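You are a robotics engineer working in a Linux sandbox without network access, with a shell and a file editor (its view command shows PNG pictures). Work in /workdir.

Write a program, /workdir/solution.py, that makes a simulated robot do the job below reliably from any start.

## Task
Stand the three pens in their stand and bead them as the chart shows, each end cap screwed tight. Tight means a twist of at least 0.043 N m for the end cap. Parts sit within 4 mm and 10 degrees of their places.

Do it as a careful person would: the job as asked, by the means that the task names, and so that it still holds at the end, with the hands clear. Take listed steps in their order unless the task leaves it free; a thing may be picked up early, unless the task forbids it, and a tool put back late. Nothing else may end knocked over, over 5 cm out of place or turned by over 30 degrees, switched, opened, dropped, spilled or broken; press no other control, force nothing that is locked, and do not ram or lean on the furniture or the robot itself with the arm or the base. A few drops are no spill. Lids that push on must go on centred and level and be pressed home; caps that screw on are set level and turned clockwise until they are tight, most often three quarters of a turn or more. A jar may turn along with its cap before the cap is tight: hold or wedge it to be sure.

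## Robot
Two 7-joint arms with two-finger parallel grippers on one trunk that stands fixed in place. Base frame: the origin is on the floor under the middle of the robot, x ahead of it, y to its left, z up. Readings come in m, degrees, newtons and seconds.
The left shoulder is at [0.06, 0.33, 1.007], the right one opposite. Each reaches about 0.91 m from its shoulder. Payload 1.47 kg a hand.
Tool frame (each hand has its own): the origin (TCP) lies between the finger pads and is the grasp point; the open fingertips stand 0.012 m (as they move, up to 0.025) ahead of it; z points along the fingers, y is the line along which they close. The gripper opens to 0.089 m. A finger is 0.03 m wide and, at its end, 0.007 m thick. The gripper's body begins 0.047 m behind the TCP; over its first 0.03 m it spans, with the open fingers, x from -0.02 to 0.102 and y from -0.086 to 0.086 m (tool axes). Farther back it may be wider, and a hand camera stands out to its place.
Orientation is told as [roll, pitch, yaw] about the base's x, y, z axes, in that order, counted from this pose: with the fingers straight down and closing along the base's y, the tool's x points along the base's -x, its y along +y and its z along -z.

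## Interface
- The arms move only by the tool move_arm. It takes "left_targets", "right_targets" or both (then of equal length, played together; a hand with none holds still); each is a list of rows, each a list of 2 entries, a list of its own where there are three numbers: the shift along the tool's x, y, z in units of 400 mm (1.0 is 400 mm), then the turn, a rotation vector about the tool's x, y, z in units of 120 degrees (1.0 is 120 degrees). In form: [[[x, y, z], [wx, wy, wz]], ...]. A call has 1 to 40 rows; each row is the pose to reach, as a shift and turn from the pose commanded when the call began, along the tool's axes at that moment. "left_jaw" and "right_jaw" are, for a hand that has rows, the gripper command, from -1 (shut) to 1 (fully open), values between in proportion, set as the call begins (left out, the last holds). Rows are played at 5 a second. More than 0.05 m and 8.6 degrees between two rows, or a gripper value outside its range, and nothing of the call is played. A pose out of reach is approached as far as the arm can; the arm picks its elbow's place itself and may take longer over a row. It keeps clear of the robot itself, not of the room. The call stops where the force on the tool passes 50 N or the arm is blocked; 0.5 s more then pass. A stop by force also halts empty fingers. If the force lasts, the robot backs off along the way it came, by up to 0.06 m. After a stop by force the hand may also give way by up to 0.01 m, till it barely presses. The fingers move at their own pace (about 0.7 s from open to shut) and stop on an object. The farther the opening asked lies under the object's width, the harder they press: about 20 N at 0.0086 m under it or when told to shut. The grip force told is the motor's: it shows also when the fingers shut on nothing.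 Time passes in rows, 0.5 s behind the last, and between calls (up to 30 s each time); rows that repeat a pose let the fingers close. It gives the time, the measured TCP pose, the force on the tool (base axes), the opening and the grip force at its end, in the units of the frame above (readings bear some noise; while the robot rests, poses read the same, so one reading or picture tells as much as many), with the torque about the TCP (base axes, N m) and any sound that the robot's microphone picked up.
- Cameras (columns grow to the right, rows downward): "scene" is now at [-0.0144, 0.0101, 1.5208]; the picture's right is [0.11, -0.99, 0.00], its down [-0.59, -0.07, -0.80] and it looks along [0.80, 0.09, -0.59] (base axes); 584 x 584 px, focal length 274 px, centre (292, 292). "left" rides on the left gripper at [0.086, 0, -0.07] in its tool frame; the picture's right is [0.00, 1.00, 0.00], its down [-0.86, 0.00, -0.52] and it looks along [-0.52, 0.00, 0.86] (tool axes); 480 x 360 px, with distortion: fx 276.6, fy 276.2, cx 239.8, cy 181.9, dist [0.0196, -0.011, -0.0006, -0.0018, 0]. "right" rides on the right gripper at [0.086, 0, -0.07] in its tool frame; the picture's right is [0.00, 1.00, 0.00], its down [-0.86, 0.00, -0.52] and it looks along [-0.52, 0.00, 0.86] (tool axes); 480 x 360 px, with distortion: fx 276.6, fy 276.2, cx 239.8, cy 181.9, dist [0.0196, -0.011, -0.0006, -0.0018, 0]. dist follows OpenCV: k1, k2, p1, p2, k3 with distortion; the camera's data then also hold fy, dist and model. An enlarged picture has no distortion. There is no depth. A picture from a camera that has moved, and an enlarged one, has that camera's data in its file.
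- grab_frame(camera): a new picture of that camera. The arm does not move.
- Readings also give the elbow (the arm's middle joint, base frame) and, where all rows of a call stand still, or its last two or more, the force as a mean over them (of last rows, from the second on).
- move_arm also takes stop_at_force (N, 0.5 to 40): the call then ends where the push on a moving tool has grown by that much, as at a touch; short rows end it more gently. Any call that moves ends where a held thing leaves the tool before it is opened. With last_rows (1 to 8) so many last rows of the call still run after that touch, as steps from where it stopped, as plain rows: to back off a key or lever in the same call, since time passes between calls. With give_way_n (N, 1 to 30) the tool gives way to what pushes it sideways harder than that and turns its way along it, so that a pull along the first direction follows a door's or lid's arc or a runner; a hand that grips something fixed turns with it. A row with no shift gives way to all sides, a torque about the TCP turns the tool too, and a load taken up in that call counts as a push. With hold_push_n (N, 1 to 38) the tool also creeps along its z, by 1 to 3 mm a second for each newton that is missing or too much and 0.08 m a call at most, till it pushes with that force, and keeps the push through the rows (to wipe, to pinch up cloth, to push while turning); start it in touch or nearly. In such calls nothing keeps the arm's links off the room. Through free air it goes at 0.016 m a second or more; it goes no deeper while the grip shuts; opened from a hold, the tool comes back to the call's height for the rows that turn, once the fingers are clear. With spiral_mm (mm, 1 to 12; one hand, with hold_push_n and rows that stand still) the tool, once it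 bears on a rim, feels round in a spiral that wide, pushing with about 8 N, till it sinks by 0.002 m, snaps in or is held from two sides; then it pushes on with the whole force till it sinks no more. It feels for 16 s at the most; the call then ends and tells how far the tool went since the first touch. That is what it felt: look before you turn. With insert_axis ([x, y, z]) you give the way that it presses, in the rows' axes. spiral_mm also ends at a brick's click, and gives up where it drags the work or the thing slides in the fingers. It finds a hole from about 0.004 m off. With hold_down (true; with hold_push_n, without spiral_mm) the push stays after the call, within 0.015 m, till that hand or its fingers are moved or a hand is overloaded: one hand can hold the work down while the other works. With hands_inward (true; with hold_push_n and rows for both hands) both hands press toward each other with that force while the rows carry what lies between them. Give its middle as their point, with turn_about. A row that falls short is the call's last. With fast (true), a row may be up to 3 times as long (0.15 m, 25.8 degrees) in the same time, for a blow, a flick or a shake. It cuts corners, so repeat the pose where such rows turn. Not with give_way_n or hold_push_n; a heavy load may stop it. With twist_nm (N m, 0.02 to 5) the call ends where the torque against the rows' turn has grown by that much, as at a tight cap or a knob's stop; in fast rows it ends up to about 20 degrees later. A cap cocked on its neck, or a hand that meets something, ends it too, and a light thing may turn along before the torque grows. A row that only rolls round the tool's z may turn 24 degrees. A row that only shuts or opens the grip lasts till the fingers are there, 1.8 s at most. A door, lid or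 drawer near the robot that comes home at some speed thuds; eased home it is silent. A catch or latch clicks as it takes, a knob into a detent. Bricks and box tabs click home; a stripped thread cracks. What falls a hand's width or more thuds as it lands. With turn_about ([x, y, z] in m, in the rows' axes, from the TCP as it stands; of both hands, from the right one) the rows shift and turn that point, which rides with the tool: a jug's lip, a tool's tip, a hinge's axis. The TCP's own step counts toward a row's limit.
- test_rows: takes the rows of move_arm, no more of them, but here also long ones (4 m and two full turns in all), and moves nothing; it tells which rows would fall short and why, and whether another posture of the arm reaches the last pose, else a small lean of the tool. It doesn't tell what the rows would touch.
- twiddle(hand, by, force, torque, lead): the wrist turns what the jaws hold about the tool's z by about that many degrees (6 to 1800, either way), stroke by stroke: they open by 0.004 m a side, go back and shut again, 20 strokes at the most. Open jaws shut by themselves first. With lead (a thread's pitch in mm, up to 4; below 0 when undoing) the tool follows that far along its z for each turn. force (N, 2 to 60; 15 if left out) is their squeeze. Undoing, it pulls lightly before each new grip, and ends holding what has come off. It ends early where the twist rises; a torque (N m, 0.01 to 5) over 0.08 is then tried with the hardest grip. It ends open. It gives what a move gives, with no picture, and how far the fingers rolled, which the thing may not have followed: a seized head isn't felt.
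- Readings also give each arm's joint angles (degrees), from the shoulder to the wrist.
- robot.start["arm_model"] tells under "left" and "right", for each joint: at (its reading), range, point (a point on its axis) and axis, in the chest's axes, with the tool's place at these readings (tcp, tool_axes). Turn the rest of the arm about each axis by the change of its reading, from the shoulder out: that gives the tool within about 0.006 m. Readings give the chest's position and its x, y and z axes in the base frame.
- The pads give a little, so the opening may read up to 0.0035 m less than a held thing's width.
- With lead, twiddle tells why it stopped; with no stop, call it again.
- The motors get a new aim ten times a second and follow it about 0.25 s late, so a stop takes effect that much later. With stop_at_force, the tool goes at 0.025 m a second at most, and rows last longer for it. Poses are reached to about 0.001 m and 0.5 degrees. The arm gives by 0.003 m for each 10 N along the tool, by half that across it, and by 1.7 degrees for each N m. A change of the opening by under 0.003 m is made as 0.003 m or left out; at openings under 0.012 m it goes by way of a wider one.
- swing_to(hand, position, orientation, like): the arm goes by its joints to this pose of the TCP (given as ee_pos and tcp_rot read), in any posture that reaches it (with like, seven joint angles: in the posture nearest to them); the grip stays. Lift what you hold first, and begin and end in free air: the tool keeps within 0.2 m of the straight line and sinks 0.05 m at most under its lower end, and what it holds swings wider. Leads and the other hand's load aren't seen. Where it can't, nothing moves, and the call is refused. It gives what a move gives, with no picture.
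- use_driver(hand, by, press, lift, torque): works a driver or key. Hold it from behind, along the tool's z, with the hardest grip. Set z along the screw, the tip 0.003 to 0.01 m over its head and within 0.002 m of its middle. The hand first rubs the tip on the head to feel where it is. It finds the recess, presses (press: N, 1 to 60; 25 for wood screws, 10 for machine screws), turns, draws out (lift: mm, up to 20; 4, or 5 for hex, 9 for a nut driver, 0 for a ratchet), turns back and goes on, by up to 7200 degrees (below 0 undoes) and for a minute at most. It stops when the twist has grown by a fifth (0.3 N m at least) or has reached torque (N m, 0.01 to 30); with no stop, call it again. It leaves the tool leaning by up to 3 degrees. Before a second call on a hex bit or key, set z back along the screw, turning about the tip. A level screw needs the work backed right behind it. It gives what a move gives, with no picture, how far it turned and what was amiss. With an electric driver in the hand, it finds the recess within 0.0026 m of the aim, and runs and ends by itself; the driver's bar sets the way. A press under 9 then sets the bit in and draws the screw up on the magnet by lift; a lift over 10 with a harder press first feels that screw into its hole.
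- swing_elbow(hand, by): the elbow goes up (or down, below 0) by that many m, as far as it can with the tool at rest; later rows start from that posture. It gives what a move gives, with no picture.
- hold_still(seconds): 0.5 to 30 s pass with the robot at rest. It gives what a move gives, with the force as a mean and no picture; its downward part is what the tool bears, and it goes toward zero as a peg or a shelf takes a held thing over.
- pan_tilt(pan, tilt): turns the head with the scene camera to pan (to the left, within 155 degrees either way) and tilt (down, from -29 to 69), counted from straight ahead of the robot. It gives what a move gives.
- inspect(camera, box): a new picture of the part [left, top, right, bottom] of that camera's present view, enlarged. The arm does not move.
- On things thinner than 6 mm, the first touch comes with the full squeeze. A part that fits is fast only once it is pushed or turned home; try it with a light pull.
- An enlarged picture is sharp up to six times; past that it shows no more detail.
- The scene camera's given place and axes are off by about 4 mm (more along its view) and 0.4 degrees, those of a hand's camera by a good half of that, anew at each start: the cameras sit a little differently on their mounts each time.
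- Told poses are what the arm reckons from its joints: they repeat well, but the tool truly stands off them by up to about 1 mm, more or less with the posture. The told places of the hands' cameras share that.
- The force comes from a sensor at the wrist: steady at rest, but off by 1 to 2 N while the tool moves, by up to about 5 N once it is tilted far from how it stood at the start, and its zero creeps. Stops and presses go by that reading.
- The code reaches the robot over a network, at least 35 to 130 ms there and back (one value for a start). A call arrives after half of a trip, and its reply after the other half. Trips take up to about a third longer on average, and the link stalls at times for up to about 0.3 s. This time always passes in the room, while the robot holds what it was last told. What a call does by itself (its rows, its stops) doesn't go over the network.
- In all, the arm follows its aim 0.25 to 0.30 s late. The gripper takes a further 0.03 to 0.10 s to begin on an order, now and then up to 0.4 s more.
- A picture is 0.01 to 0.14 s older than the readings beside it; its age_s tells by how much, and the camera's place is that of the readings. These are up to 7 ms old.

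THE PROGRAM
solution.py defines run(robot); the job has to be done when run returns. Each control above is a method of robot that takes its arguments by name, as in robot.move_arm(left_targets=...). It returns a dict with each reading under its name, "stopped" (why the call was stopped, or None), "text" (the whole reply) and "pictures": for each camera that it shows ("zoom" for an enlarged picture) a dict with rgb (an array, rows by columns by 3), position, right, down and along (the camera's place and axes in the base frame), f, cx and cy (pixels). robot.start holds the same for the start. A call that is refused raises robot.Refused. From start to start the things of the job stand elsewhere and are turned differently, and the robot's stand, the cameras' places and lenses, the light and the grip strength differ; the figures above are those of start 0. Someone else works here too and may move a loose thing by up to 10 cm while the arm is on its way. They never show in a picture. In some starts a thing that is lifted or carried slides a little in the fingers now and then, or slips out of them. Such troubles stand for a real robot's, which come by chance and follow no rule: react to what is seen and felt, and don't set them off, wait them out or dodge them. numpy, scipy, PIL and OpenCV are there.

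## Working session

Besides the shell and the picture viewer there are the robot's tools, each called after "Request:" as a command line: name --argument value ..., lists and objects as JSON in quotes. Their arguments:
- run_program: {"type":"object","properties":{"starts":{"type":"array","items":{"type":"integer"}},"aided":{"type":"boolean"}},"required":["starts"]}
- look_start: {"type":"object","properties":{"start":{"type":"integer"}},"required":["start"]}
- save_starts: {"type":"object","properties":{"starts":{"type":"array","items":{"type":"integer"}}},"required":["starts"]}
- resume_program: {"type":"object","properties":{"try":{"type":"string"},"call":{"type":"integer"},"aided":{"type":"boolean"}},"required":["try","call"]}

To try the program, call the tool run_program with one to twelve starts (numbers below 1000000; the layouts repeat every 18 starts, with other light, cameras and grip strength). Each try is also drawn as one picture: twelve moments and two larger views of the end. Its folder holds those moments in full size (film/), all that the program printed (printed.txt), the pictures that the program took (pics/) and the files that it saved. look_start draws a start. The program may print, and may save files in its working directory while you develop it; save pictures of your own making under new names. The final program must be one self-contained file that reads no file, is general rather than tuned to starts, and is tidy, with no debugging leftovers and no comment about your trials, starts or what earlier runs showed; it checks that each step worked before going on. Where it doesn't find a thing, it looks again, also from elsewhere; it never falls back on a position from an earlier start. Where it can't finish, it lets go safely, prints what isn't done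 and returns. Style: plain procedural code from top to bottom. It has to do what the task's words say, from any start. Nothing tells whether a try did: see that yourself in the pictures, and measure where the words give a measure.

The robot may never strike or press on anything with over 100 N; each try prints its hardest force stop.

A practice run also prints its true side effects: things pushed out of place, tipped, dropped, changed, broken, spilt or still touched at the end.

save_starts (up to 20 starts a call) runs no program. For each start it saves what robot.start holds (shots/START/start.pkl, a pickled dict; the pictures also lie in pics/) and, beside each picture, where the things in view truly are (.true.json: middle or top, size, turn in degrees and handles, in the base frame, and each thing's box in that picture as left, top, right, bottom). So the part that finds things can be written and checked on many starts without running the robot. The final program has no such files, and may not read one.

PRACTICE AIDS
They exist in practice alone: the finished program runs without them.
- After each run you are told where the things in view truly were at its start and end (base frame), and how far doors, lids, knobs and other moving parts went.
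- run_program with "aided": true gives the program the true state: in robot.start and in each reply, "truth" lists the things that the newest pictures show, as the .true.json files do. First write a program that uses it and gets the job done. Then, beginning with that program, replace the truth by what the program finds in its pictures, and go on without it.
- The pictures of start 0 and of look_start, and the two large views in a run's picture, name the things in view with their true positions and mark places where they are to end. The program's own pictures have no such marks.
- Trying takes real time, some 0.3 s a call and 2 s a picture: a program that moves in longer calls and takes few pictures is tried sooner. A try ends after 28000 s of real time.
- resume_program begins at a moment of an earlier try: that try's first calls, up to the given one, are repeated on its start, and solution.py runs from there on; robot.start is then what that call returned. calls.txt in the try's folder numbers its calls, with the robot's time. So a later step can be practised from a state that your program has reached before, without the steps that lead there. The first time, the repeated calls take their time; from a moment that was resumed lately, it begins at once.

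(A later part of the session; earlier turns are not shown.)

```bash
cd /workdir; ls; ls dev runs | head -80; cat lib1.py
```

```text
collect1.py
dev
exp.py
kin.py
lib0.py
lib1.py
mont.py
ortho.py
pics
runs
shots
solution.py
start0
tab.py
dev:
cal.pkl
data.py
rows.pkl
t_fing.py
t_hover.py
t_sur.py
v1.py
v2.py
v3.py

runs:
002_start1
003_start0
004_start0
005_start0
006_start0
007_start0
008_start0
009_start0
010_start0
011_start10
011_start4
011_start9
012_start19
012_start20
012_start21
012_start23
012_start24
012_start25
012_start26
012_start29
012_start30
012_start31
012_start32
012_start33
013_start9
014_start0
014_start9
import numpy as np, cv2, time, pickle
from scipy.spatial.transform import Rotation as Rot
R0=np.diag([-1.,1,-1])
def rpy2R(r): return Rot.from_euler('xyz',r,degrees=True).as_matrix()@R0
def R2rpy(R): return Rot.from_matrix(R@R0).as_euler('xyz',degrees=True)
def tool(az,t,roll=0):
    a,t=np.radians(az),np.radians(t)
    z=np.array([np.sin(t)*np.cos(a),np.sin(t)*np.sin(a),-np.cos(t)]); x=np.array([np.cos(t)*np.cos(a),np.cos(t)*np.sin(a),np.sin(t)])
    return np.column_stack([x,np.cross(z,x),z])@Rot.from_euler('z',roll,degrees=True).as_matrix()
S={'cmd':{}}
def upd(r):
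    S['r']=r; return r
def pose(h):
    r=S['r']; return np.array(r[h+'_ee_pos']),rpy2R(r[h+'_tcp_rot'])
def init(robot):
    S['robot']=robot; upd(robot.start)
    if 'left_ee_pos' not in robot.start: upd(robot.hold_still(seconds=0.5))
    for h in ('left','right'): S['cmd'][h]=pose(h)
def rows_for(h,wps,step,ang,hold=0):
    p0,Q0=S['cmd'][h]; rows=[]; pa,Qa=p0,Q0
    for p,R in wps:
        p=np.array(p,float); w=Rot.from_matrix(Qa.T@R).as_rotvec()
        n=int(max(np.ceil(np.linalg.norm(p-pa)/step),np.ceil(np.degrees(np.linalg.norm(w))/ang),1))
        for k in range(1,n+1):
            pk=pa+(p-pa)*k/n; Qk=Qa@Rot.from_rotvec(w*k/n).as_matrix()
            rows.append([(Q0.T@(pk-p0)/0.4).tolist(),(Rot.from_matrix(Q0.T@Qk).as_rotvec(degrees=True)/120).tolist()])
        pa,Qa=p,R
    return rows+[rows[-1]]*hold
def jawv(w): return float(np.clip(2*w/0.089-1,-1,1))
def go(h,p,R=None,w=None,step=0.04,ang=8,hold=0,via=(),say=True,**kw):
    if R is None: R=S['cmd'][h][1]
    if p is None: p=S['cmd'][h][0]
    a={h+'_targets':rows_for(h,list(via)+[(p,R)],step,ang,hold)}
    if w is not None: a[h+'_jaw']=jawv(w)
    r=upd(S['robot'].move_arm(**a,**kw))
    S['cmd'][h]=(np.array(p,float),R) if not r['stopped'] else pose(h)
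    if say: show(h,p,R)
    return r
def show(h,p=None,R=None):
    r=S['r']; P,Q=pose(h); e=''
    if p is not None: e='err %s mm %s deg'%(((P-p)*1000).round(1),Rot.from_matrix(Q@R.T).as_rotvec(degrees=True).round(1))
    known={'stopped','text','clock','pictures','truth','chest position','chest axes','head pan, tilt'}
    ex={k:v for k,v in r.items() if k not in known and not k.startswith(('left_','right_')) and 'joints allow' not in k}
    print(r['clock'],h,P,e,'F',r[h+'_contact_force'],'M',r[h+'_moment'],'w',r[h+'_grip_width'],r[h+'_grip_force'],'q',np.round(r[h+'_joint angles']).astype(int),r['stopped'] or '',ex or '')
def swing(h,p,R,like):
    r=upd(S['robot'].swing_to(hand=h,position=list(map(float,p)),orientation=R2rpy(R).tolist(),like=like)); S['cmd'][h]=(np.array(p,float),R); show(h,p,R); return r
def still(s=0.5,h=None):
    r=upd(S['robot'].hold_still(seconds=s))
    if h: show(h,*S['cmd'][h])
    return r
def grab(c):
    r=S['robot'].grab_frame(camera=c); S['truth']=r.get('truth'); return r['pictures'][c]
def zoom(c,box):
    r=S['robot'].inspect(camera=c,box=[int(b) for b in box]); S['truth']=r.get('truth'); return r['pictures']['zoom']
CAM=np.array([0.086,0,-0.07]); CR=np.array([[0,1,0],[-0.8564,0,-0.5162],[-0.5162,0,0.8564]])
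def zoom_at(h,P,mag):
    p,R=pose(h); d=CR@(R.T@(np.array(P)-p)-CAM); u=240+276.6*d[0]/d[2]; v=182+276.6*d[1]/d[2]
    a,b=240/mag,180/mag; u=np.clip(u,a,480-a); v=np.clip(v,b,360-b)
    return zoom(h,[u-a,v-b,u+a,v+b])
def zoom_scene(P,mag):
    c=S.get('sc') or grab('scene'); S['sc']=c; d=np.array(P)-c['position']; u=292+c['f']*(d@c['right'])/(d@c['along']); v=292+c['f']*(d@c['down'])/(d@c['along']); a=292/mag
    return zoom('scene',[u-a,v-a,u+a,v+a])
from scipy.optimize import least_squares
AM={'left': {'at': [63.4, -15.26, -39.84, 109.14, -9.76, 82.76, -154.2], 'range': [[-175.0, 175.0], [-116.0, 118.0], [-175.0, 175.0], [-3.0, 181.0], [-175.0, 175.0], [-95.0, 178.0], [-175.0, 175.0]], 'point': [[0.06, 0.33, 0.0], [0.06, 0.33, 0.0], [0.0255, 0.3989, 0.2827], [0.073, 0.3792, 0.2933], [0.3932, 0.239, 0.3261], [0.3932, 0.239, 0.3261], [0.4617, 0.2058, 0.2291]], 'axis': [[0.0, 0.0, -1.0], [0.8942, 0.4477, 0.0], [0.1178, -0.2353, -0.9648], [0.4099, 0.8964, -0.1686], [-0.8931, 0.432, 0.1255], [0.4354, 0.9003, -0.0003], [-0.0004, 0.0006, 1.0]], 'slides': [False, False, False, False, False, False, False], 'tcp': [0.4617, 0.2057, 0.0793], 'tool_axes': [[-1.0, 0.0001, -0.0003], [0.0001, 1.0, -0.0006], [0.0004, -0.0006, -1.0]]}, 'right': {'at': [83.31, -19.25, -49.76, 116.0, -14.93, 77.18, -141.43], 'range': [[-175.0, 175.0], [-116.0, 118.0], [-175.0, 175.0], [-3.0, 181.0], [-175.0, 175.0], [-95.0, 178.0], [-175.0, 175.0]], 'point': [[0.06, -0.33, 0.0], [0.06, -0.33, 0.0], [0.0487, -0.4259, 0.2766], [0.0923, -0.3988, 0.2878], [0.3788, -0.1958, 0.2846], [0.3788, -0.1958, 0.2846], [0.4381, -0.1484, 0.1876]], 'axis': [[0.0, 0.0, 1.0], [-0.9932, 0.1165, 0.0], [-0.0384, -0.3275, 0.9441], [-0.5577, 0.791, 0.2517], [0.7621, 0.6081, -0.2224], [-0.6236, 0.7817, 0.0006], [-0.0007, 0.0002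, -1.0]], 'slides': [False, False, False, False, False, False, False], 'tcp': [0.438, -0.1484, 0.0378], 'tool_axes': [[-1.0, -0.0002, 0.0007], [-0.0002, 1.0, 0.0002], [-0.0007, 0.0002, -1.0]]}}
CH=np.array([0,0,1.007])
def fk(h,q):
    m=AM[h]; R=np.eye(3); t=np.zeros(3); pts=[]
    for a,p,ax,qq in zip(m['at'],m['point'],m['axis'],q):
        p=np.array(p); ax=np.array(ax)/np.linalg.norm(ax)
        pts.append(R@p+t+CH)
        Ri=cv2.Rodrigues(ax*np.radians(qq-a))[0]
        t=R@(p-Ri@p)+t; R=R@Ri
    return R@np.array(m['tcp'])+t+CH, R@np.array(m['tool_axes']).T, np.array(pts)
def ik(h,p,R,q7=0):
    rg=np.array(AM[h]['range']); s=1 if h=='right' else -1
    q0=np.array([s*np.degrees(np.arctan2(p[1]+0.33*s,p[0]-0.06)),30,0,100,0,10,q7])
    W=np.array([.02,.001,.02,.001,.005,.001,.001])
    def f(q):
        P,Rr,_=fk(h,q)
        return np.r_[(P-p)*1000,Rot.from_matrix(Rr@R.T).as_rotvec()*300,(q-q0)*W]
    s=least_squares(f,q0,bounds=(rg[:,0]+2,rg[:,1]-2))
    return s.x,np.linalg.norm(s.fun[:6])
def sw(h,p,R,q7=0):
    q,e=ik(h,np.array(p,float),R,q7); print('ik',q.round(),round(e,2)); return swing(h,p,R,q.tolist())
def truth(name):
    return [t for t in (S.get('truth') or []) if t['name']==name]
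T=46.8
UP=np.array([0,0,1.])
CORNER=np.array([-0.015,0,0.025])
def at(P,R,g): return np.array(P)-R@g
def tr(*names,near=None):
    out=[]
    for t in S.get('truth') or []:
        if t['name'] in names and (near is None or np.linalg.norm(np.array(t['centre'][:2])-near[:2])<0.03): out.append('%s %s y%d t%d'%(t['name'],t['centre'],t['yaw'],t['tilt']))
    print('   TRUTH',' | '.join(out))
```

```bash
cd /workdir; cat dev/v1.py
```

```text
import cv2
import numpy as np
from scipy.optimize import least_squares

UP = np.array([0.0, 0.0, 1.0])
# radius, height, radius of the end face (m), and hue (degrees; None for no colour)
PARTS = {
    'pink round': (0.00875, 0.0164, 0.003, 330),
    'teal round': (0.00875, 0.0164, 0.003, 178),
    'purple round': (0.00875, 0.0164, 0.003, 268),
    'white round': (0.00875, 0.0164, 0.003, None),
    'blue barrel': (0.01025, 0.024, 0.004, 220),
    'gold spacer': (0.00665, 0.009, 0.0056, 42),
    'yellow cube': (0.0075, 0.015, 0.0075, 48),
    'white cube': (0.0075, 0.015, 0.0075, None),
    'end cap': (0.0064, 0.014, 0.005, None),
}
PAD_CORNER = np.array([-0.0158, 0.0, 0.0223])

def project(cam, points):
    d = np.asarray(points) - cam['position']
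    depth = d @ cam['along']
    return np.stack([cam['cx'] + cam['f'] * (d @ cam['right']) / depth,
                     cam['cy'] + cam['f'] * (d @ cam['down']) / depth], -1)

def sample(image, pixels):
    return cv2.remap(image, np.float32(pixels), None, cv2.INTER_LINEAR, borderMode=cv2.BORDER_REPLICATE)

def grid(centre, half, step):
    """Points of a level square round centre; rows run along x, columns along y."""
    a = np.arange(-round(half / step), round(half / step) + 1) * step
    return centre + np.stack(np.broadcast_arrays(a[:, None], a[None, :], 0.0), -1)

def top_view(cam, points):
    return np.float32(sample(cam['rgb'], project(cam, points)))

def onto_level(cam, point, z):
    """Where the camera's ray through point meets the height z."""
    d = point - cam['position']
    return cam['position'] + d * (z - cam['position'][2]) / d[2]

def heading(azimuth):
    return np.array([np.cos(np.radians(azimuth)), np.sin(np.radians(azimuth)), 0.0])

def tint(rgb, hue):
    """How strongly colours show the hue, from 0 to 1."""
    hsv = cv2.cvtColor(np.float32(rgb).reshape(-1, 1, 3), cv2.COLOR_RGB2HSV).reshape(np.shape(rgb))
    if hue is None:
        return np.clip((0.4 - hsv[..., 1]) / 0.15, 0, 1)
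    off = np.abs((hsv[..., 0] - hue + 180) % 360 - 180)
    return np.clip((26 - off) / 10, 0, 1) * np.clip((hsv[..., 1] - 0.25) / 0.2, 0, 1)

def edges(view, blur=1.2):
    """Edge tensor (rr, rc, cc) of a colour picture; clear edges all count about the same."""
    smooth = cv2.GaussianBlur(np.log(view + 15), (0, 0), blur)
    r, c = np.gradient(smooth, axis=(0, 1))
    tensor = np.stack([(r * r).sum(2), (r * c).sum(2), (c * c).sum(2)], -1)
    strength = np.sqrt(tensor[..., 0] + tensor[..., 2])[..., None]
    return tensor / (strength * (strength + 0.05) + 1e-9)

def outline_match(tensor, outline):
    """For each pixel, how well edges follow a closed outline (in pixels) laid round it."""
    reach = int(np.abs(outline).max()) + 2
    along = np.roll(outline, -1, 0) - np.roll(outline, 1, 0)
    length = np.linalg.norm(along, axis=1)
    r, c = along[:, 1] / length, -along[:, 0] / length
    cells = tuple(np.round(outline + reach).astype(int).T)
    score = 0
    for k, weight in enumerate((1.5 * r * r - 0.5, 3 * r * c, 1.5 * c * c - 0.5)):
        kernel = np.zeros((2 * reach + 1,) * 2, np.float32)
        np.add.at(kernel, cells, weight * length / length.sum())
        score = score + cv2.filter2D(tensor[..., k], -1, kernel, borderType=cv2.BORDER_CONSTANT)
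    return score

def disc_mean(image, radius):
    a = np.arange(-int(radius), int(radius) + 1)
    kernel = np.float32(np.hypot(a[:, None], a) <= radius)
    return cv2.filter2D(np.float32(image), -1, kernel / kernel.sum())

def part_outline(kind, yaw, lying):
    """Outline of a part from above; yaw is that of a cube's faces or of a lying part's axis."""
    radius, height, end, _ = PARTS[kind]
    a = np.radians(np.arange(0, 360, 1.5))
    c, s = np.abs(np.cos(a)) + 1e-9, np.abs(np.sin(a)) + 1e-9
    if 'cube' in kind:
        reach = radius / (c ** 12 + s ** 12) ** (1 / 12)
    elif lying:
        reach = np.minimum(radius / np.sqrt(s * s + (radius ** 2 - end ** 2) * (2 * c / height) ** 2), height / 2 / c)
    else:
        reach = np.full_like(a, radius)
    return reach[:, None] * np.column_stack([np.cos(a + np.radians(yaw)), np.sin(a + np.radians(yaw))])

def fit_part(cam, kind, near, half):
    radius, height, _, hue = PARTS[kind]
    step = 0.0002
    points = grid(near, half + 0.013, step)
    view = top_view(cam, points)
    tensor = edges(view)
    colour = disc_mean(tint(view, hue), 0.9 * radius / step)
    prior = np.minimum(colour + 0.6, 1) * (np.abs(points - near).max(2) < half)
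    shapes = [(yaw, False) for yaw in range(0, 90, 5)] if 'cube' in kind else \
        [(0, False)] + [(yaw, True) for yaw in range(0, 180, 15)]
    best = None
    for yaw, lying in shapes:
        score = outline_match(tensor, part_outline(kind, yaw, lying) / step) * prior
        cell = np.unravel_index(score.argmax(), score.shape)
        if best is None or score[cell] > best['score']:
            best = dict(score=score[cell], centre=points[cell], yaw=yaw, lying=lying, colour=colour[cell])
    inside = np.linalg.norm(points - best['centre'], axis=2) < radius - 0.001
    light = disc_mean(view.max(2), 0.0013 / step)
    cell = np.unravel_index(np.where(inside, light, 255).argmin(), light.shape)
    best['dark'] = light[cell] / np.median(light[inside])
    bore = (np.linalg.norm(points - points[cell], axis=2) < 0.004) & (view.max(2) < (light[cell] + np.median(light[inside])) / 2) & inside
    best['bore'] = points[bore].mean(0) if bore.any() else points[cell]
    best['rgb']=np.median(view[inside],0)
    return best
```

```bash
cd /workdir; cat dev/v3.py; echo ------; cat dev/t_hover.py; echo ------; cat dev/t_sur.py; echo -----; cat dev/data.py; echo ----; cat collect1.py
```

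```text
from v2 import *
from scipy.spatial.transform import Rotation
PARTS = {
    'pink round': (0.0087, 0.0164, 0.003, 0.003, 333),
    'teal round': (0.0087, 0.0164, 0.003, 0.003, 178),
    'purple round': (0.0087, 0.0164, 0.003, 0.003, 272),
    'white round': (0.0087, 0.0164, 0.003, 0.003, None),
    'blue barrel': (0.0102, 0.024, 0.004, 0.004, 222),
    'gold spacer': (0.0066, 0.009, 0.0056, 0.0056, 46),
    'yellow cube': (0.0075, 0.015, 0.0075, 0.0075, 46),
    'white cube': (0.0075, 0.015, 0.0075, 0.0075, None),
    'end cap': (0.0064, 0.014, 0.0064, 0.0, None),
}
def shadow_outline(points, ray):
    """Evenly spaced outline of points thrown along a ray onto the level through their origin."""
    flat = points[:, :2] - points[:, 2:] * ray[:2] / ray[2]
    hull = cv2.convexHull(np.float32(flat * 1000))[:, 0] / 1000
    hull = np.vstack([hull, hull[:1]])
    way = np.r_[0, np.cumsum(np.linalg.norm(np.diff(hull, axis=0), axis=1))]
    even = np.linspace(0, way[-1], 240, endpoint=False)
    return np.column_stack([np.interp(even, way, hull[:, k]) for k in (0, 1)])

def part_surface(kind, yaw=0, lying=False):
    """Points on a part about its middle; yaw is that of a cube's faces or of a lying part's axis."""
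    radius, height, foot, top, _ = PARTS[kind]
    h, a = np.meshgrid(np.sin(np.linspace(-np.pi / 2, np.pi / 2, 25)), np.radians(np.arange(0, 360, 5)))
    if 'cube' in kind:
        r = radius * (1 - 0.12 * h ** 24) / (np.cos(a) ** 12 + np.sin(a) ** 12) ** (1 / 12)
    else:
        r = np.sqrt(np.abs(radius ** 2 - (radius ** 2 - np.where(h < 0, foot, top) ** 2) * h * h))
    points = np.column_stack([(r * np.cos(a)).ravel(), (r * np.sin(a)).ravel(), h.ravel() * height / 2])
    return Rotation.from_euler('yz', [90 * lying, yaw], degrees=True).apply(points)

def find_parts(cam, centre, half, step, floor):
    points = grid(centre, half, step)
    view = top_view(cam, points)
    tensor = edges(view)
    seen = np.abs(2 * project(cam, points) / cam['rgb'].shape[1::-1] - 1).max(2) < 0.95
    found = []
    maps={}
    for kind, (radius, height, _, _, hue) in PARTS.items():
        colour = disc_mean(tint(view, hue), 0.8 * radius / step)
        yaws = range(0, 90, 15) if 'cube' in kind else [0]
        score = np.max([outline_match(tensor, shadow_outline(part_surface(kind, yaw), centre - cam['position']) / step) for yaw in yaws], 0)
        maps[kind]=(score*seen,colour)
    return points,maps
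------
import sys; sys.path.insert(0,'/workdir/dev')
from data import *; from v1 import *
import collections,time
def corner(cam,p,R,w,side):
    g=cv2.GaussianBlur(np.log(cam['rgb'].astype('f4').mean(2)+10),(0,0),1.0); gx=-side*cv2.Sobel(g,-1,1,0)/8
    c=PAD_CORNER+[0,side*w/2,0]; s=np.linspace(0.004,0.02,30)[:,None]
    pts=project(cam,p+np.vstack([c+s*[1,0,0],c+s*[0,0,-1]])@R.T); c0=project(cam,p+R@c)
    du=np.arange(-45,45,0.5); dv=np.arange(-45,45,0.5); U,V=np.meshgrid(du,dv)
    sc=sum(cv2.remap(gx,(U+u).astype('f4'),(V+v).astype('f4'),1) for u,v in pts)/len(pts)
    k=np.argmax(sc); return c0+[U.flat[k],V.flat[k]]
def calib(d):
    for h in ('left','right'):
        E=[]
        for e in [e for e in d['D'] if e['tag'].startswith('hover') and e['hand']==h][:5]:
            cam=e['pic']; p,R=e['pose']; w=0.05; cs=[corner(cam,p,R,w,sd) for sd in (-1,1)]
            P=p+(PAD_CORNER+np.array([[0,sd*w/2,0] for sd in (-1,1)]))@R.T
            E.append(least_squares(lambda t:(project(cam,P-R@t/1000)-cs).ravel(),np.zeros(3)).x/1000)
        t=np.median(E,0)
        for e in d['D']:
            if e['hand']==h: e['pic']['position']=e['pic']['position']+e['pose'][1]@t
if __name__=='__main__':
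    DD=load()
    for d in DD.values(): calib(d)
    pickle.dump(DD,open('/workdir/dev/cal.pkl','wb'))
    rng=np.random.default_rng(0); rows=[]
    for s,d in DD.items():
        for e in d['D']:
            if e['tag'].startswith('hover'):
                kind=e['tag'][6:].replace(' bead',''); p,R=e['pose']; B=p+R@np.array([-0.015,0,0.025])
                t=min([t for t in e['truth'] if t['name'].startswith(kind)],key=lambda t:np.linalg.norm(t['centre'][:2]-B[:2])); C=np.array(t['centre'])
                near=C+np.r_[rng.uniform(-.006,.006,2),0]; b=fit_part(e['pic'],kind,near,0.012)
                riv={'gold spacer':'yellow cube','yellow cube':'gold spacer','white round':'white cube','white cube':'white round','end cap':'white round'}.get(kind)
                rs=fit_part(e['pic'],riv,near,0.012)['score'] if riv else 0
                f=R[:,2].copy(); f[2]=0; f/=np.linalg.norm(f); l=np.cross(UP,f); er=(b['centre']-C)*1000; bo=(onto_level(e['pic'],b['bore'],C[2]+PARTS[kind][1]/2)-b['centre'])*1000
                hsv=cv2.cvtColor(np.float32(b['rgb']).reshape(1,1,3),cv2.COLOR_RGB2HSV).ravel()
                rows.append((kind,s,e['hand'],t['tilt'],b['score'],rs,b['colour'],b['dark'],er@f,er@l,np.hypot(*bo[:2]),b['lying'],(b['yaw']-t['yaw']+45)%90-45 if 'cube' in kind else 0,*hsv))
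    pickle.dump(rows,open('/workdir/dev/rows.pkl','wb'))
    np.set_printoptions(suppress=True,linewidth=200,precision=2)
    print('score rival colour dark err_f err_l bore lying yawerr H S V')
    for k in PARTS:
        A=np.array([r[4:] for r in rows if r[0]==k and r[3]%180<5],float)
        if len(A): print(k,len(A)); print('   min',A.min(0)); print('   max',A.max(0))
    A=np.array([r[8:10] for r in rows if r[3]%180<5]); print('err mean',A.mean(0),'std',A.std(0))
    for r in rows:
        if r[3]%180>=5: print(r[:4],np.array(r[4:],float))
------
import sys; sys.path.insert(0,'/workdir/dev')
from data import *; from v3 import *
DD=pickle.load(open('/workdir/dev/cal.pkl','rb')); rows={}; false={}
np.set_printoptions(suppress=True,linewidth=200,precision=2)
for s,d in DD.items():
    cams=[e['pic'] for e in d['D'] if e['tag']=='tile']
    T=[t for t in d['all'] if ('bead' in t['name'] or 'cap' in t['name']) and 'board' not in t['name']]
    found=[]
    for cam,y in zip(cams,(0.40,0.135,-0.135,-0.40)):
        pts,maps=find_parts(cam,np.array([0.69,y,0.757]),0.2,0.0008,0)
        ks=list(maps); S=np.array([maps[k][0]*np.minimum(maps[k][1]+0.3,1) for k in ks])*(np.abs(pts[...,1]-y)<0.14)
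        for cell in peaks(S.max(0),25,0.2):
            r,c=cell; sc=S[:,max(r-6,0):r+7,max(c-6,0):c+7].max((1,2)); found.append((pts[cell],ks[sc.argmax()],dict(zip(ks,sc))))
    E=[]
    for t in T:
        o=min(found,key=lambda o:np.linalg.norm(o[0][:2]-t['centre'][:2])); E.append(o[0][:2]-t['centre'][:2])
    bias=np.median(E,0); used=set()
    for t in T:
        k=t['name'].replace(' bead',''); i=min(range(len(found)),key=lambda i:np.linalg.norm(found[i][0][:2]-bias-t['centre'][:2])); o=found[i]; used.add(i)
        e=np.linalg.norm(o[0][:2]-bias-t['centre'][:2])*1000
        rows.setdefault(k,[]).append([e,o[2][k],max(v for kk,v in o[2].items() if kk!=k),o[1]==k])
        if o[1]!=k or e>12: print('  miss',s,k,t['centre'],o[1],round(e),round(o[2][k],2),round(o[2][o[1]],2))
    print(s,(bias*1000).round(),[(o[0][:2].round(2).tolist(),o[1][:8],round(float(o[2][o[1]]),2)) for i,o in enumerate(found) if i not in used and o[2][o[1]]>0.33 and min(np.linalg.norm(o[0][:2]-found[j][0][:2]) for j in used)>0.005 and not(o[0][0]>0.79 and abs(o[0][1])<0.2)])
for k,A in rows.items():
    A=np.array(A,float); print(k,len(A),A.min(0),A.max(0),A.mean(0))
-----
import pickle,glob,numpy as np
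def load():
    out={}
    for f in sorted(glob.glob('/workdir/runs/01[12]_*/data.pkl')):
        d=pickle.load(open(f,'rb')); s=int(f.split('start')[1].split('/')[0])
        th={}
        for e in d['D']:
            for k in ('position','right','down','along'): e['pic'][k]=np.array(e['pic'][k],float)
            for t in e['truth'] or []: th.setdefault((t['name'],tuple(t['centre'])),t)
        d['all']=list(th.values()); out[s]=d
    return out
----
import numpy as np, cv2, time, pickle
from scipy.spatial.transform import Rotation as Rot
R0=np.diag([-1.,1,-1])
def rpy2R(r): return Rot.from_euler('xyz',r,degrees=True).as_matrix()@R0
def R2rpy(R): return Rot.from_matrix(R@R0).as_euler('xyz',degrees=True)
def tool(az,t,roll=0):
    a,t=np.radians(az),np.radians(t)
    z=np.array([np.sin(t)*np.cos(a),np.sin(t)*np.sin(a),-np.cos(t)]); x=np.array([np.cos(t)*np.cos(a),np.cos(t)*np.sin(a),np.sin(t)])
    return np.column_stack([x,np.cross(z,x),z])@Rot.from_euler('z',roll,degrees=True).as_matrix()
S={'cmd':{}}
def upd(r):
    S['r']=r; return r
def pose(h):
    r=S['r']; return np.array(r[h+'_ee_pos']),rpy2R(r[h+'_tcp_rot'])
def init(robot):
    S['robot']=robot; upd(robot.start)
    if 'left_ee_pos' not in robot.start: upd(robot.hold_still(seconds=0.5))
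    for h in ('left','right'): S['cmd'][h]=pose(h)
def rows_for(h,wps,step,ang,hold=0):
    p0,Q0=S['cmd'][h]; rows=[]; pa,Qa=p0,Q0
    for p,R in wps:
        p=np.array(p,float); w=Rot.from_matrix(Qa.T@R).as_rotvec()
        n=int(max(np.ceil(np.linalg.norm(p-pa)/step),np.ceil(np.degrees(np.linalg.norm(w))/ang),1))
        for k in range(1,n+1):
            pk=pa+(p-pa)*k/n; Qk=Qa@Rot.from_rotvec(w*k/n).as_matrix()
            rows.append([(Q0.T@(pk-p0)/0.4).tolist(),(Rot.from_matrix(Q0.T@Qk).as_rotvec(degrees=True)/120).tolist()])
        pa,Qa=p,R
    return rows+[rows[-1]]*hold
def jawv(w): return float(np.clip(2*w/0.089-1,-1,1))
def go(h,p,R=None,w=None,step=0.04,ang=8,hold=0,via=(),say=True,**kw):
    if R is None: R=S['cmd'][h][1]
    if p is None: p=S['cmd'][h][0]
    a={h+'_targets':rows_for(h,list(via)+[(p,R)],step,ang,hold)}
    if w is not None: a[h+'_jaw']=jawv(w)
    r=upd(S['robot'].move_arm(**a,**kw))
    S['cmd'][h]=(np.array(p,float),R) if not r['stopped'] else pose(h)
    if say: show(h,p,R)
    return r
def show(h,p=None,R=None):
    r=S['r']; P,Q=pose(h); e=''
    if p is not None: e='err %s mm %s deg'%(((P-p)*1000).round(1),Rot.from_matrix(Q@R.T).as_rotvec(degrees=True).round(1))
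    known={'stopped','text','clock','pictures','truth','chest position','chest axes','head pan, tilt'}
    ex={k:v for k,v in r.items() if k not in known and not k.startswith(('left_','right_')) and 'joints allow' not in k}
    print(r['clock'],h,P,e,'F',r[h+'_contact_force'],'M',r[h+'_moment'],'w',r[h+'_grip_width'],r[h+'_grip_force'],'q',np.round(r[h+'_joint angles']).astype(int),r['stopped'] or '',ex or '')
def swing(h,p,R,like):
    r=upd(S['robot'].swing_to(hand=h,position=list(map(float,p)),orientation=R2rpy(R).tolist(),like=like)); S['cmd'][h]=(np.array(p,float),R); show(h,p,R); return r
def still(s=0.5,h=None):
    r=upd(S['robot'].hold_still(seconds=s))
    if h: show(h,*S['cmd'][h])
    return r
def grab(c):
    r=S['robot'].grab_frame(camera=c); S['truth']=r.get('truth'); return r['pictures'][c]
def zoom(c,box):
    r=S['robot'].inspect(camera=c,box=[int(b) for b in box]); S['truth']=r.get('truth'); return r['pictures']['zoom']
CAM=np.array([0.086,0,-0.07]); CR=np.array([[0,1,0],[-0.8564,0,-0.5162],[-0.5162,0,0.8564]])
def zoom_at(h,P,mag):
    p,R=pose(h); d=CR@(R.T@(np.array(P)-p)-CAM); u=240+276.6*d[0]/d[2]; v=182+276.6*d[1]/d[2]
    a,b=240/mag,180/mag; u=np.clip(u,a,480-a); v=np.clip(v,b,360-b)
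    return zoom(h,[u-a,v-b,u+a,v+b])
def zoom_scene(P,mag):
    c=S.get('sc') or grab('scene'); S['sc']=c; d=np.array(P)-c['position']; u=292+c['f']*(d@c['right'])/(d@c['along']); v=292+c['f']*(d@c['down'])/(d@c['along']); a=292/mag
    return zoom('scene',[u-a,v-a,u+a,v+a])
from scipy.optimize import least_squares
AM={'left': {'at': [63.4, -15.26, -39.84, 109.14, -9.76, 82.76, -154.2], 'range': [[-175.0, 175.0], [-116.0, 118.0], [-175.0, 175.0], [-3.0, 181.0], [-175.0, 175.0], [-95.0, 178.0], [-175.0, 175.0]], 'point': [[0.06, 0.33, 0.0], [0.06, 0.33, 0.0], [0.0255, 0.3989, 0.2827], [0.073, 0.3792, 0.2933], [0.3932, 0.239, 0.3261], [0.3932, 0.239, 0.3261], [0.4617, 0.2058, 0.2291]], 'axis': [[0.0, 0.0, -1.0], [0.8942, 0.4477, 0.0], [0.1178, -0.2353, -0.9648], [0.4099, 0.8964, -0.1686], [-0.8931, 0.432, 0.1255], [0.4354, 0.9003, -0.0003], [-0.0004, 0.0006, 1.0]], 'slides': [False, False, False, False, False, False, False], 'tcp': [0.4617, 0.2057, 0.0793], 'tool_axes': [[-1.0, 0.0001, -0.0003], [0.0001, 1.0, -0.0006], [0.0004, -0.0006, -1.0]]}, 'right': {'at': [83.31, -19.25, -49.76, 116.0, -14.93, 77.18, -141.43], 'range': [[-175.0, 175.0], [-116.0, 118.0], [-175.0, 175.0], [-3.0, 181.0], [-175.0, 175.0], [-95.0, 178.0], [-175.0, 175.0]], 'point': [[0.06, -0.33, 0.0], [0.06, -0.33, 0.0], [0.0487, -0.4259, 0.2766], [0.0923, -0.3988, 0.2878], [0.3788, -0.1958, 0.2846], [0.3788, -0.1958, 0.2846], [0.4381, -0.1484, 0.1876]], 'axis': [[0.0, 0.0, 1.0], [-0.9932, 0.1165, 0.0], [-0.0384, -0.3275, 0.9441], [-0.5577, 0.791, 0.2517], [0.7621, 0.6081, -0.2224], [-0.6236, 0.7817, 0.0006], [-0.0007, 0.0002, -1.0]], 'slides': [False, False, False, False, False, False, False], 'tcp': [0.438, -0.1484, 0.0378], 'tool_axes': [[-1.0, -0.0002, 0.0007], [-0.0002, 1.0, 0.0002], [-0.0007, 0.0002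, -1.0]]}}
CH=np.array([0,0,1.007])
def fk(h,q):
    m=AM[h]; R=np.eye(3); t=np.zeros(3); pts=[]
    for a,p,ax,qq in zip(m['at'],m['point'],m['axis'],q):
        p=np.array(p); ax=np.array(ax)/np.linalg.norm(ax)
        pts.append(R@p+t+CH)
        Ri=cv2.Rodrigues(ax*np.radians(qq-a))[0]
        t=R@(p-Ri@p)+t; R=R@Ri
    return R@np.array(m['tcp'])+t+CH, R@np.array(m['tool_axes']).T, np.array(pts)
def ik(h,p,R,q7=0):
    rg=np.array(AM[h]['range']); s=1 if h=='right' else -1
    q0=np.array([s*np.degrees(np.arctan2(p[1]+0.33*s,p[0]-0.06)),30,0,100,0,10,q7])
    W=np.array([.02,.001,.02,.001,.005,.001,.001])
    def f(q):
        P,Rr,_=fk(h,q)
        return np.r_[(P-p)*1000,Rot.from_matrix(Rr@R.T).as_rotvec()*300,(q-q0)*W]
    s=least_squares(f,q0,bounds=(rg[:,0]+2,rg[:,1]-2))
    return s.x,np.linalg.norm(s.fun[:6])
def sw(h,p,R,q7=0):
    q,e=ik(h,np.array(p,float),R,q7); print('ik',q.round(),round(e,2)); return swing(h,p,R,q.tolist())
def truth(name):
    return [t for t in (S.get('truth') or []) if t['name']==name]
T=46.8
UP=np.array([0,0,1.])
CORNER=np.array([-0.015,0,0.025])
def at(P,R,g): return np.array(P)-R@g
def tr(*names,near=None):
    out=[]
    for t in S.get('truth') or []:
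        if t['name'] in names and (near is None or np.linalg.norm(np.array(t['centre'][:2])-near[:2])<0.03): out.append('%s %s y%d t%d'%(t['name'],t['centre'],t['yaw'],t['tilt']))
    print('   TRUTH',' | '.join(out))
D=[]
def rec(tag,pic,h=None):
    D.append(dict(tag=tag,pic=pic,truth=S.get('truth'),hand=h,pose=pose(h) if h else None,w=S['r'][h+'_grip_width'] if h else None))
def radial(h,P): return np.degrees(np.arctan2(P[1]-(0.33 if h=='left' else -0.33),P[0]-0.06))
def run(robot):
    init(robot)
    import builtins
    PARK={'left':([0.52,0.52,1.03],tool(20,T)),'right':([0.55,-0.37,1.03],tool(-3,T))}
    for h in PARK: sw(h,*PARK[h])
    upd(robot.pan_tilt(pan=0,tilt=46)); S['sc']=grab('scene'); rec('scene',S['sc'])
    things={}
    for y in (0.40,0.135,-0.135,-0.40):
        rec('tile',zoom_scene([0.68,y,0.75],4.5))
        for t in S['truth']: things[t['name'],tuple(t['centre'])]=t
    st=[t for t in things.values() if t['name']=='pen stand'][0]; C=np.array(st['centre'])
    for h in PARK:
        R=tool(radial(h,C),T); f=np.array([R[0,2],R[1,2],0]); f/=np.linalg.norm(f)
        sw(h,at(C+[0,0,0.09]-0.06*f,R,CORNER),R); still(0.5)
        rec('stand',grab(h),h); rec('stand2',zoom(h,[120,40,360,220]),h); rec('fingers',zoom(h,[60,90,420,360]),h)
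        items=[t for t in things.values() if ('bead' in t['name'] or 'cap' in t['name']) and 'board' not in t['name'] and (t['centre'][1]>C[1])==(h=='left')]
        rng=np.random.default_rng(int(abs(C[1])*1e4+robot.start['head pan, tilt'][1]*10)); rng.shuffle(items)
        items=sorted(items,key=lambda t:-(t['tilt']%180>5))[:6]
        for t in items:
            B=np.array(t['centre']); B[2]=0.75; R=tool(radial(h,B),T); f=np.array([R[0,2],R[1,2],0]); f/=np.linalg.norm(f)
            go(h,at(B+[0,0,0.05],R,CORNER),R,w=0.05,via=[(at(B+[0,0,0.1],R,CORNER),R)],say=False)
            rec('hover '+t['name'],zoom_at(h,B,3),h)
            if t['tilt']%180>5:
                l=np.cross(UP,f)
                for d in (-0.09*f,-0.04*f+0.1*l,-0.04*f-0.1*l):
                    go(h,at(B+[0,0,0.05]+d,R,CORNER),R,say=False); rec('side '+t['name'],zoom_at(h,B,6),h)
        if h=='left':
            P=np.mean([t['centre'] for t in things.values() if t['name'].endswith(' pen')],axis=0); R=tool(0,T)
            go(h,at(P+[-0.06,0,0.07],R,CORNER),R,w=0.089,say=False); rec('pens',zoom_at(h,P,1.7),h)
        go(h,S['cmd'][h][0]+[0,0,0.1],say=False)
        sw(h,*PARK[h])
    pickle.dump(dict(D=D,things=list(things.values())),open('data.pkl','wb'))
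```

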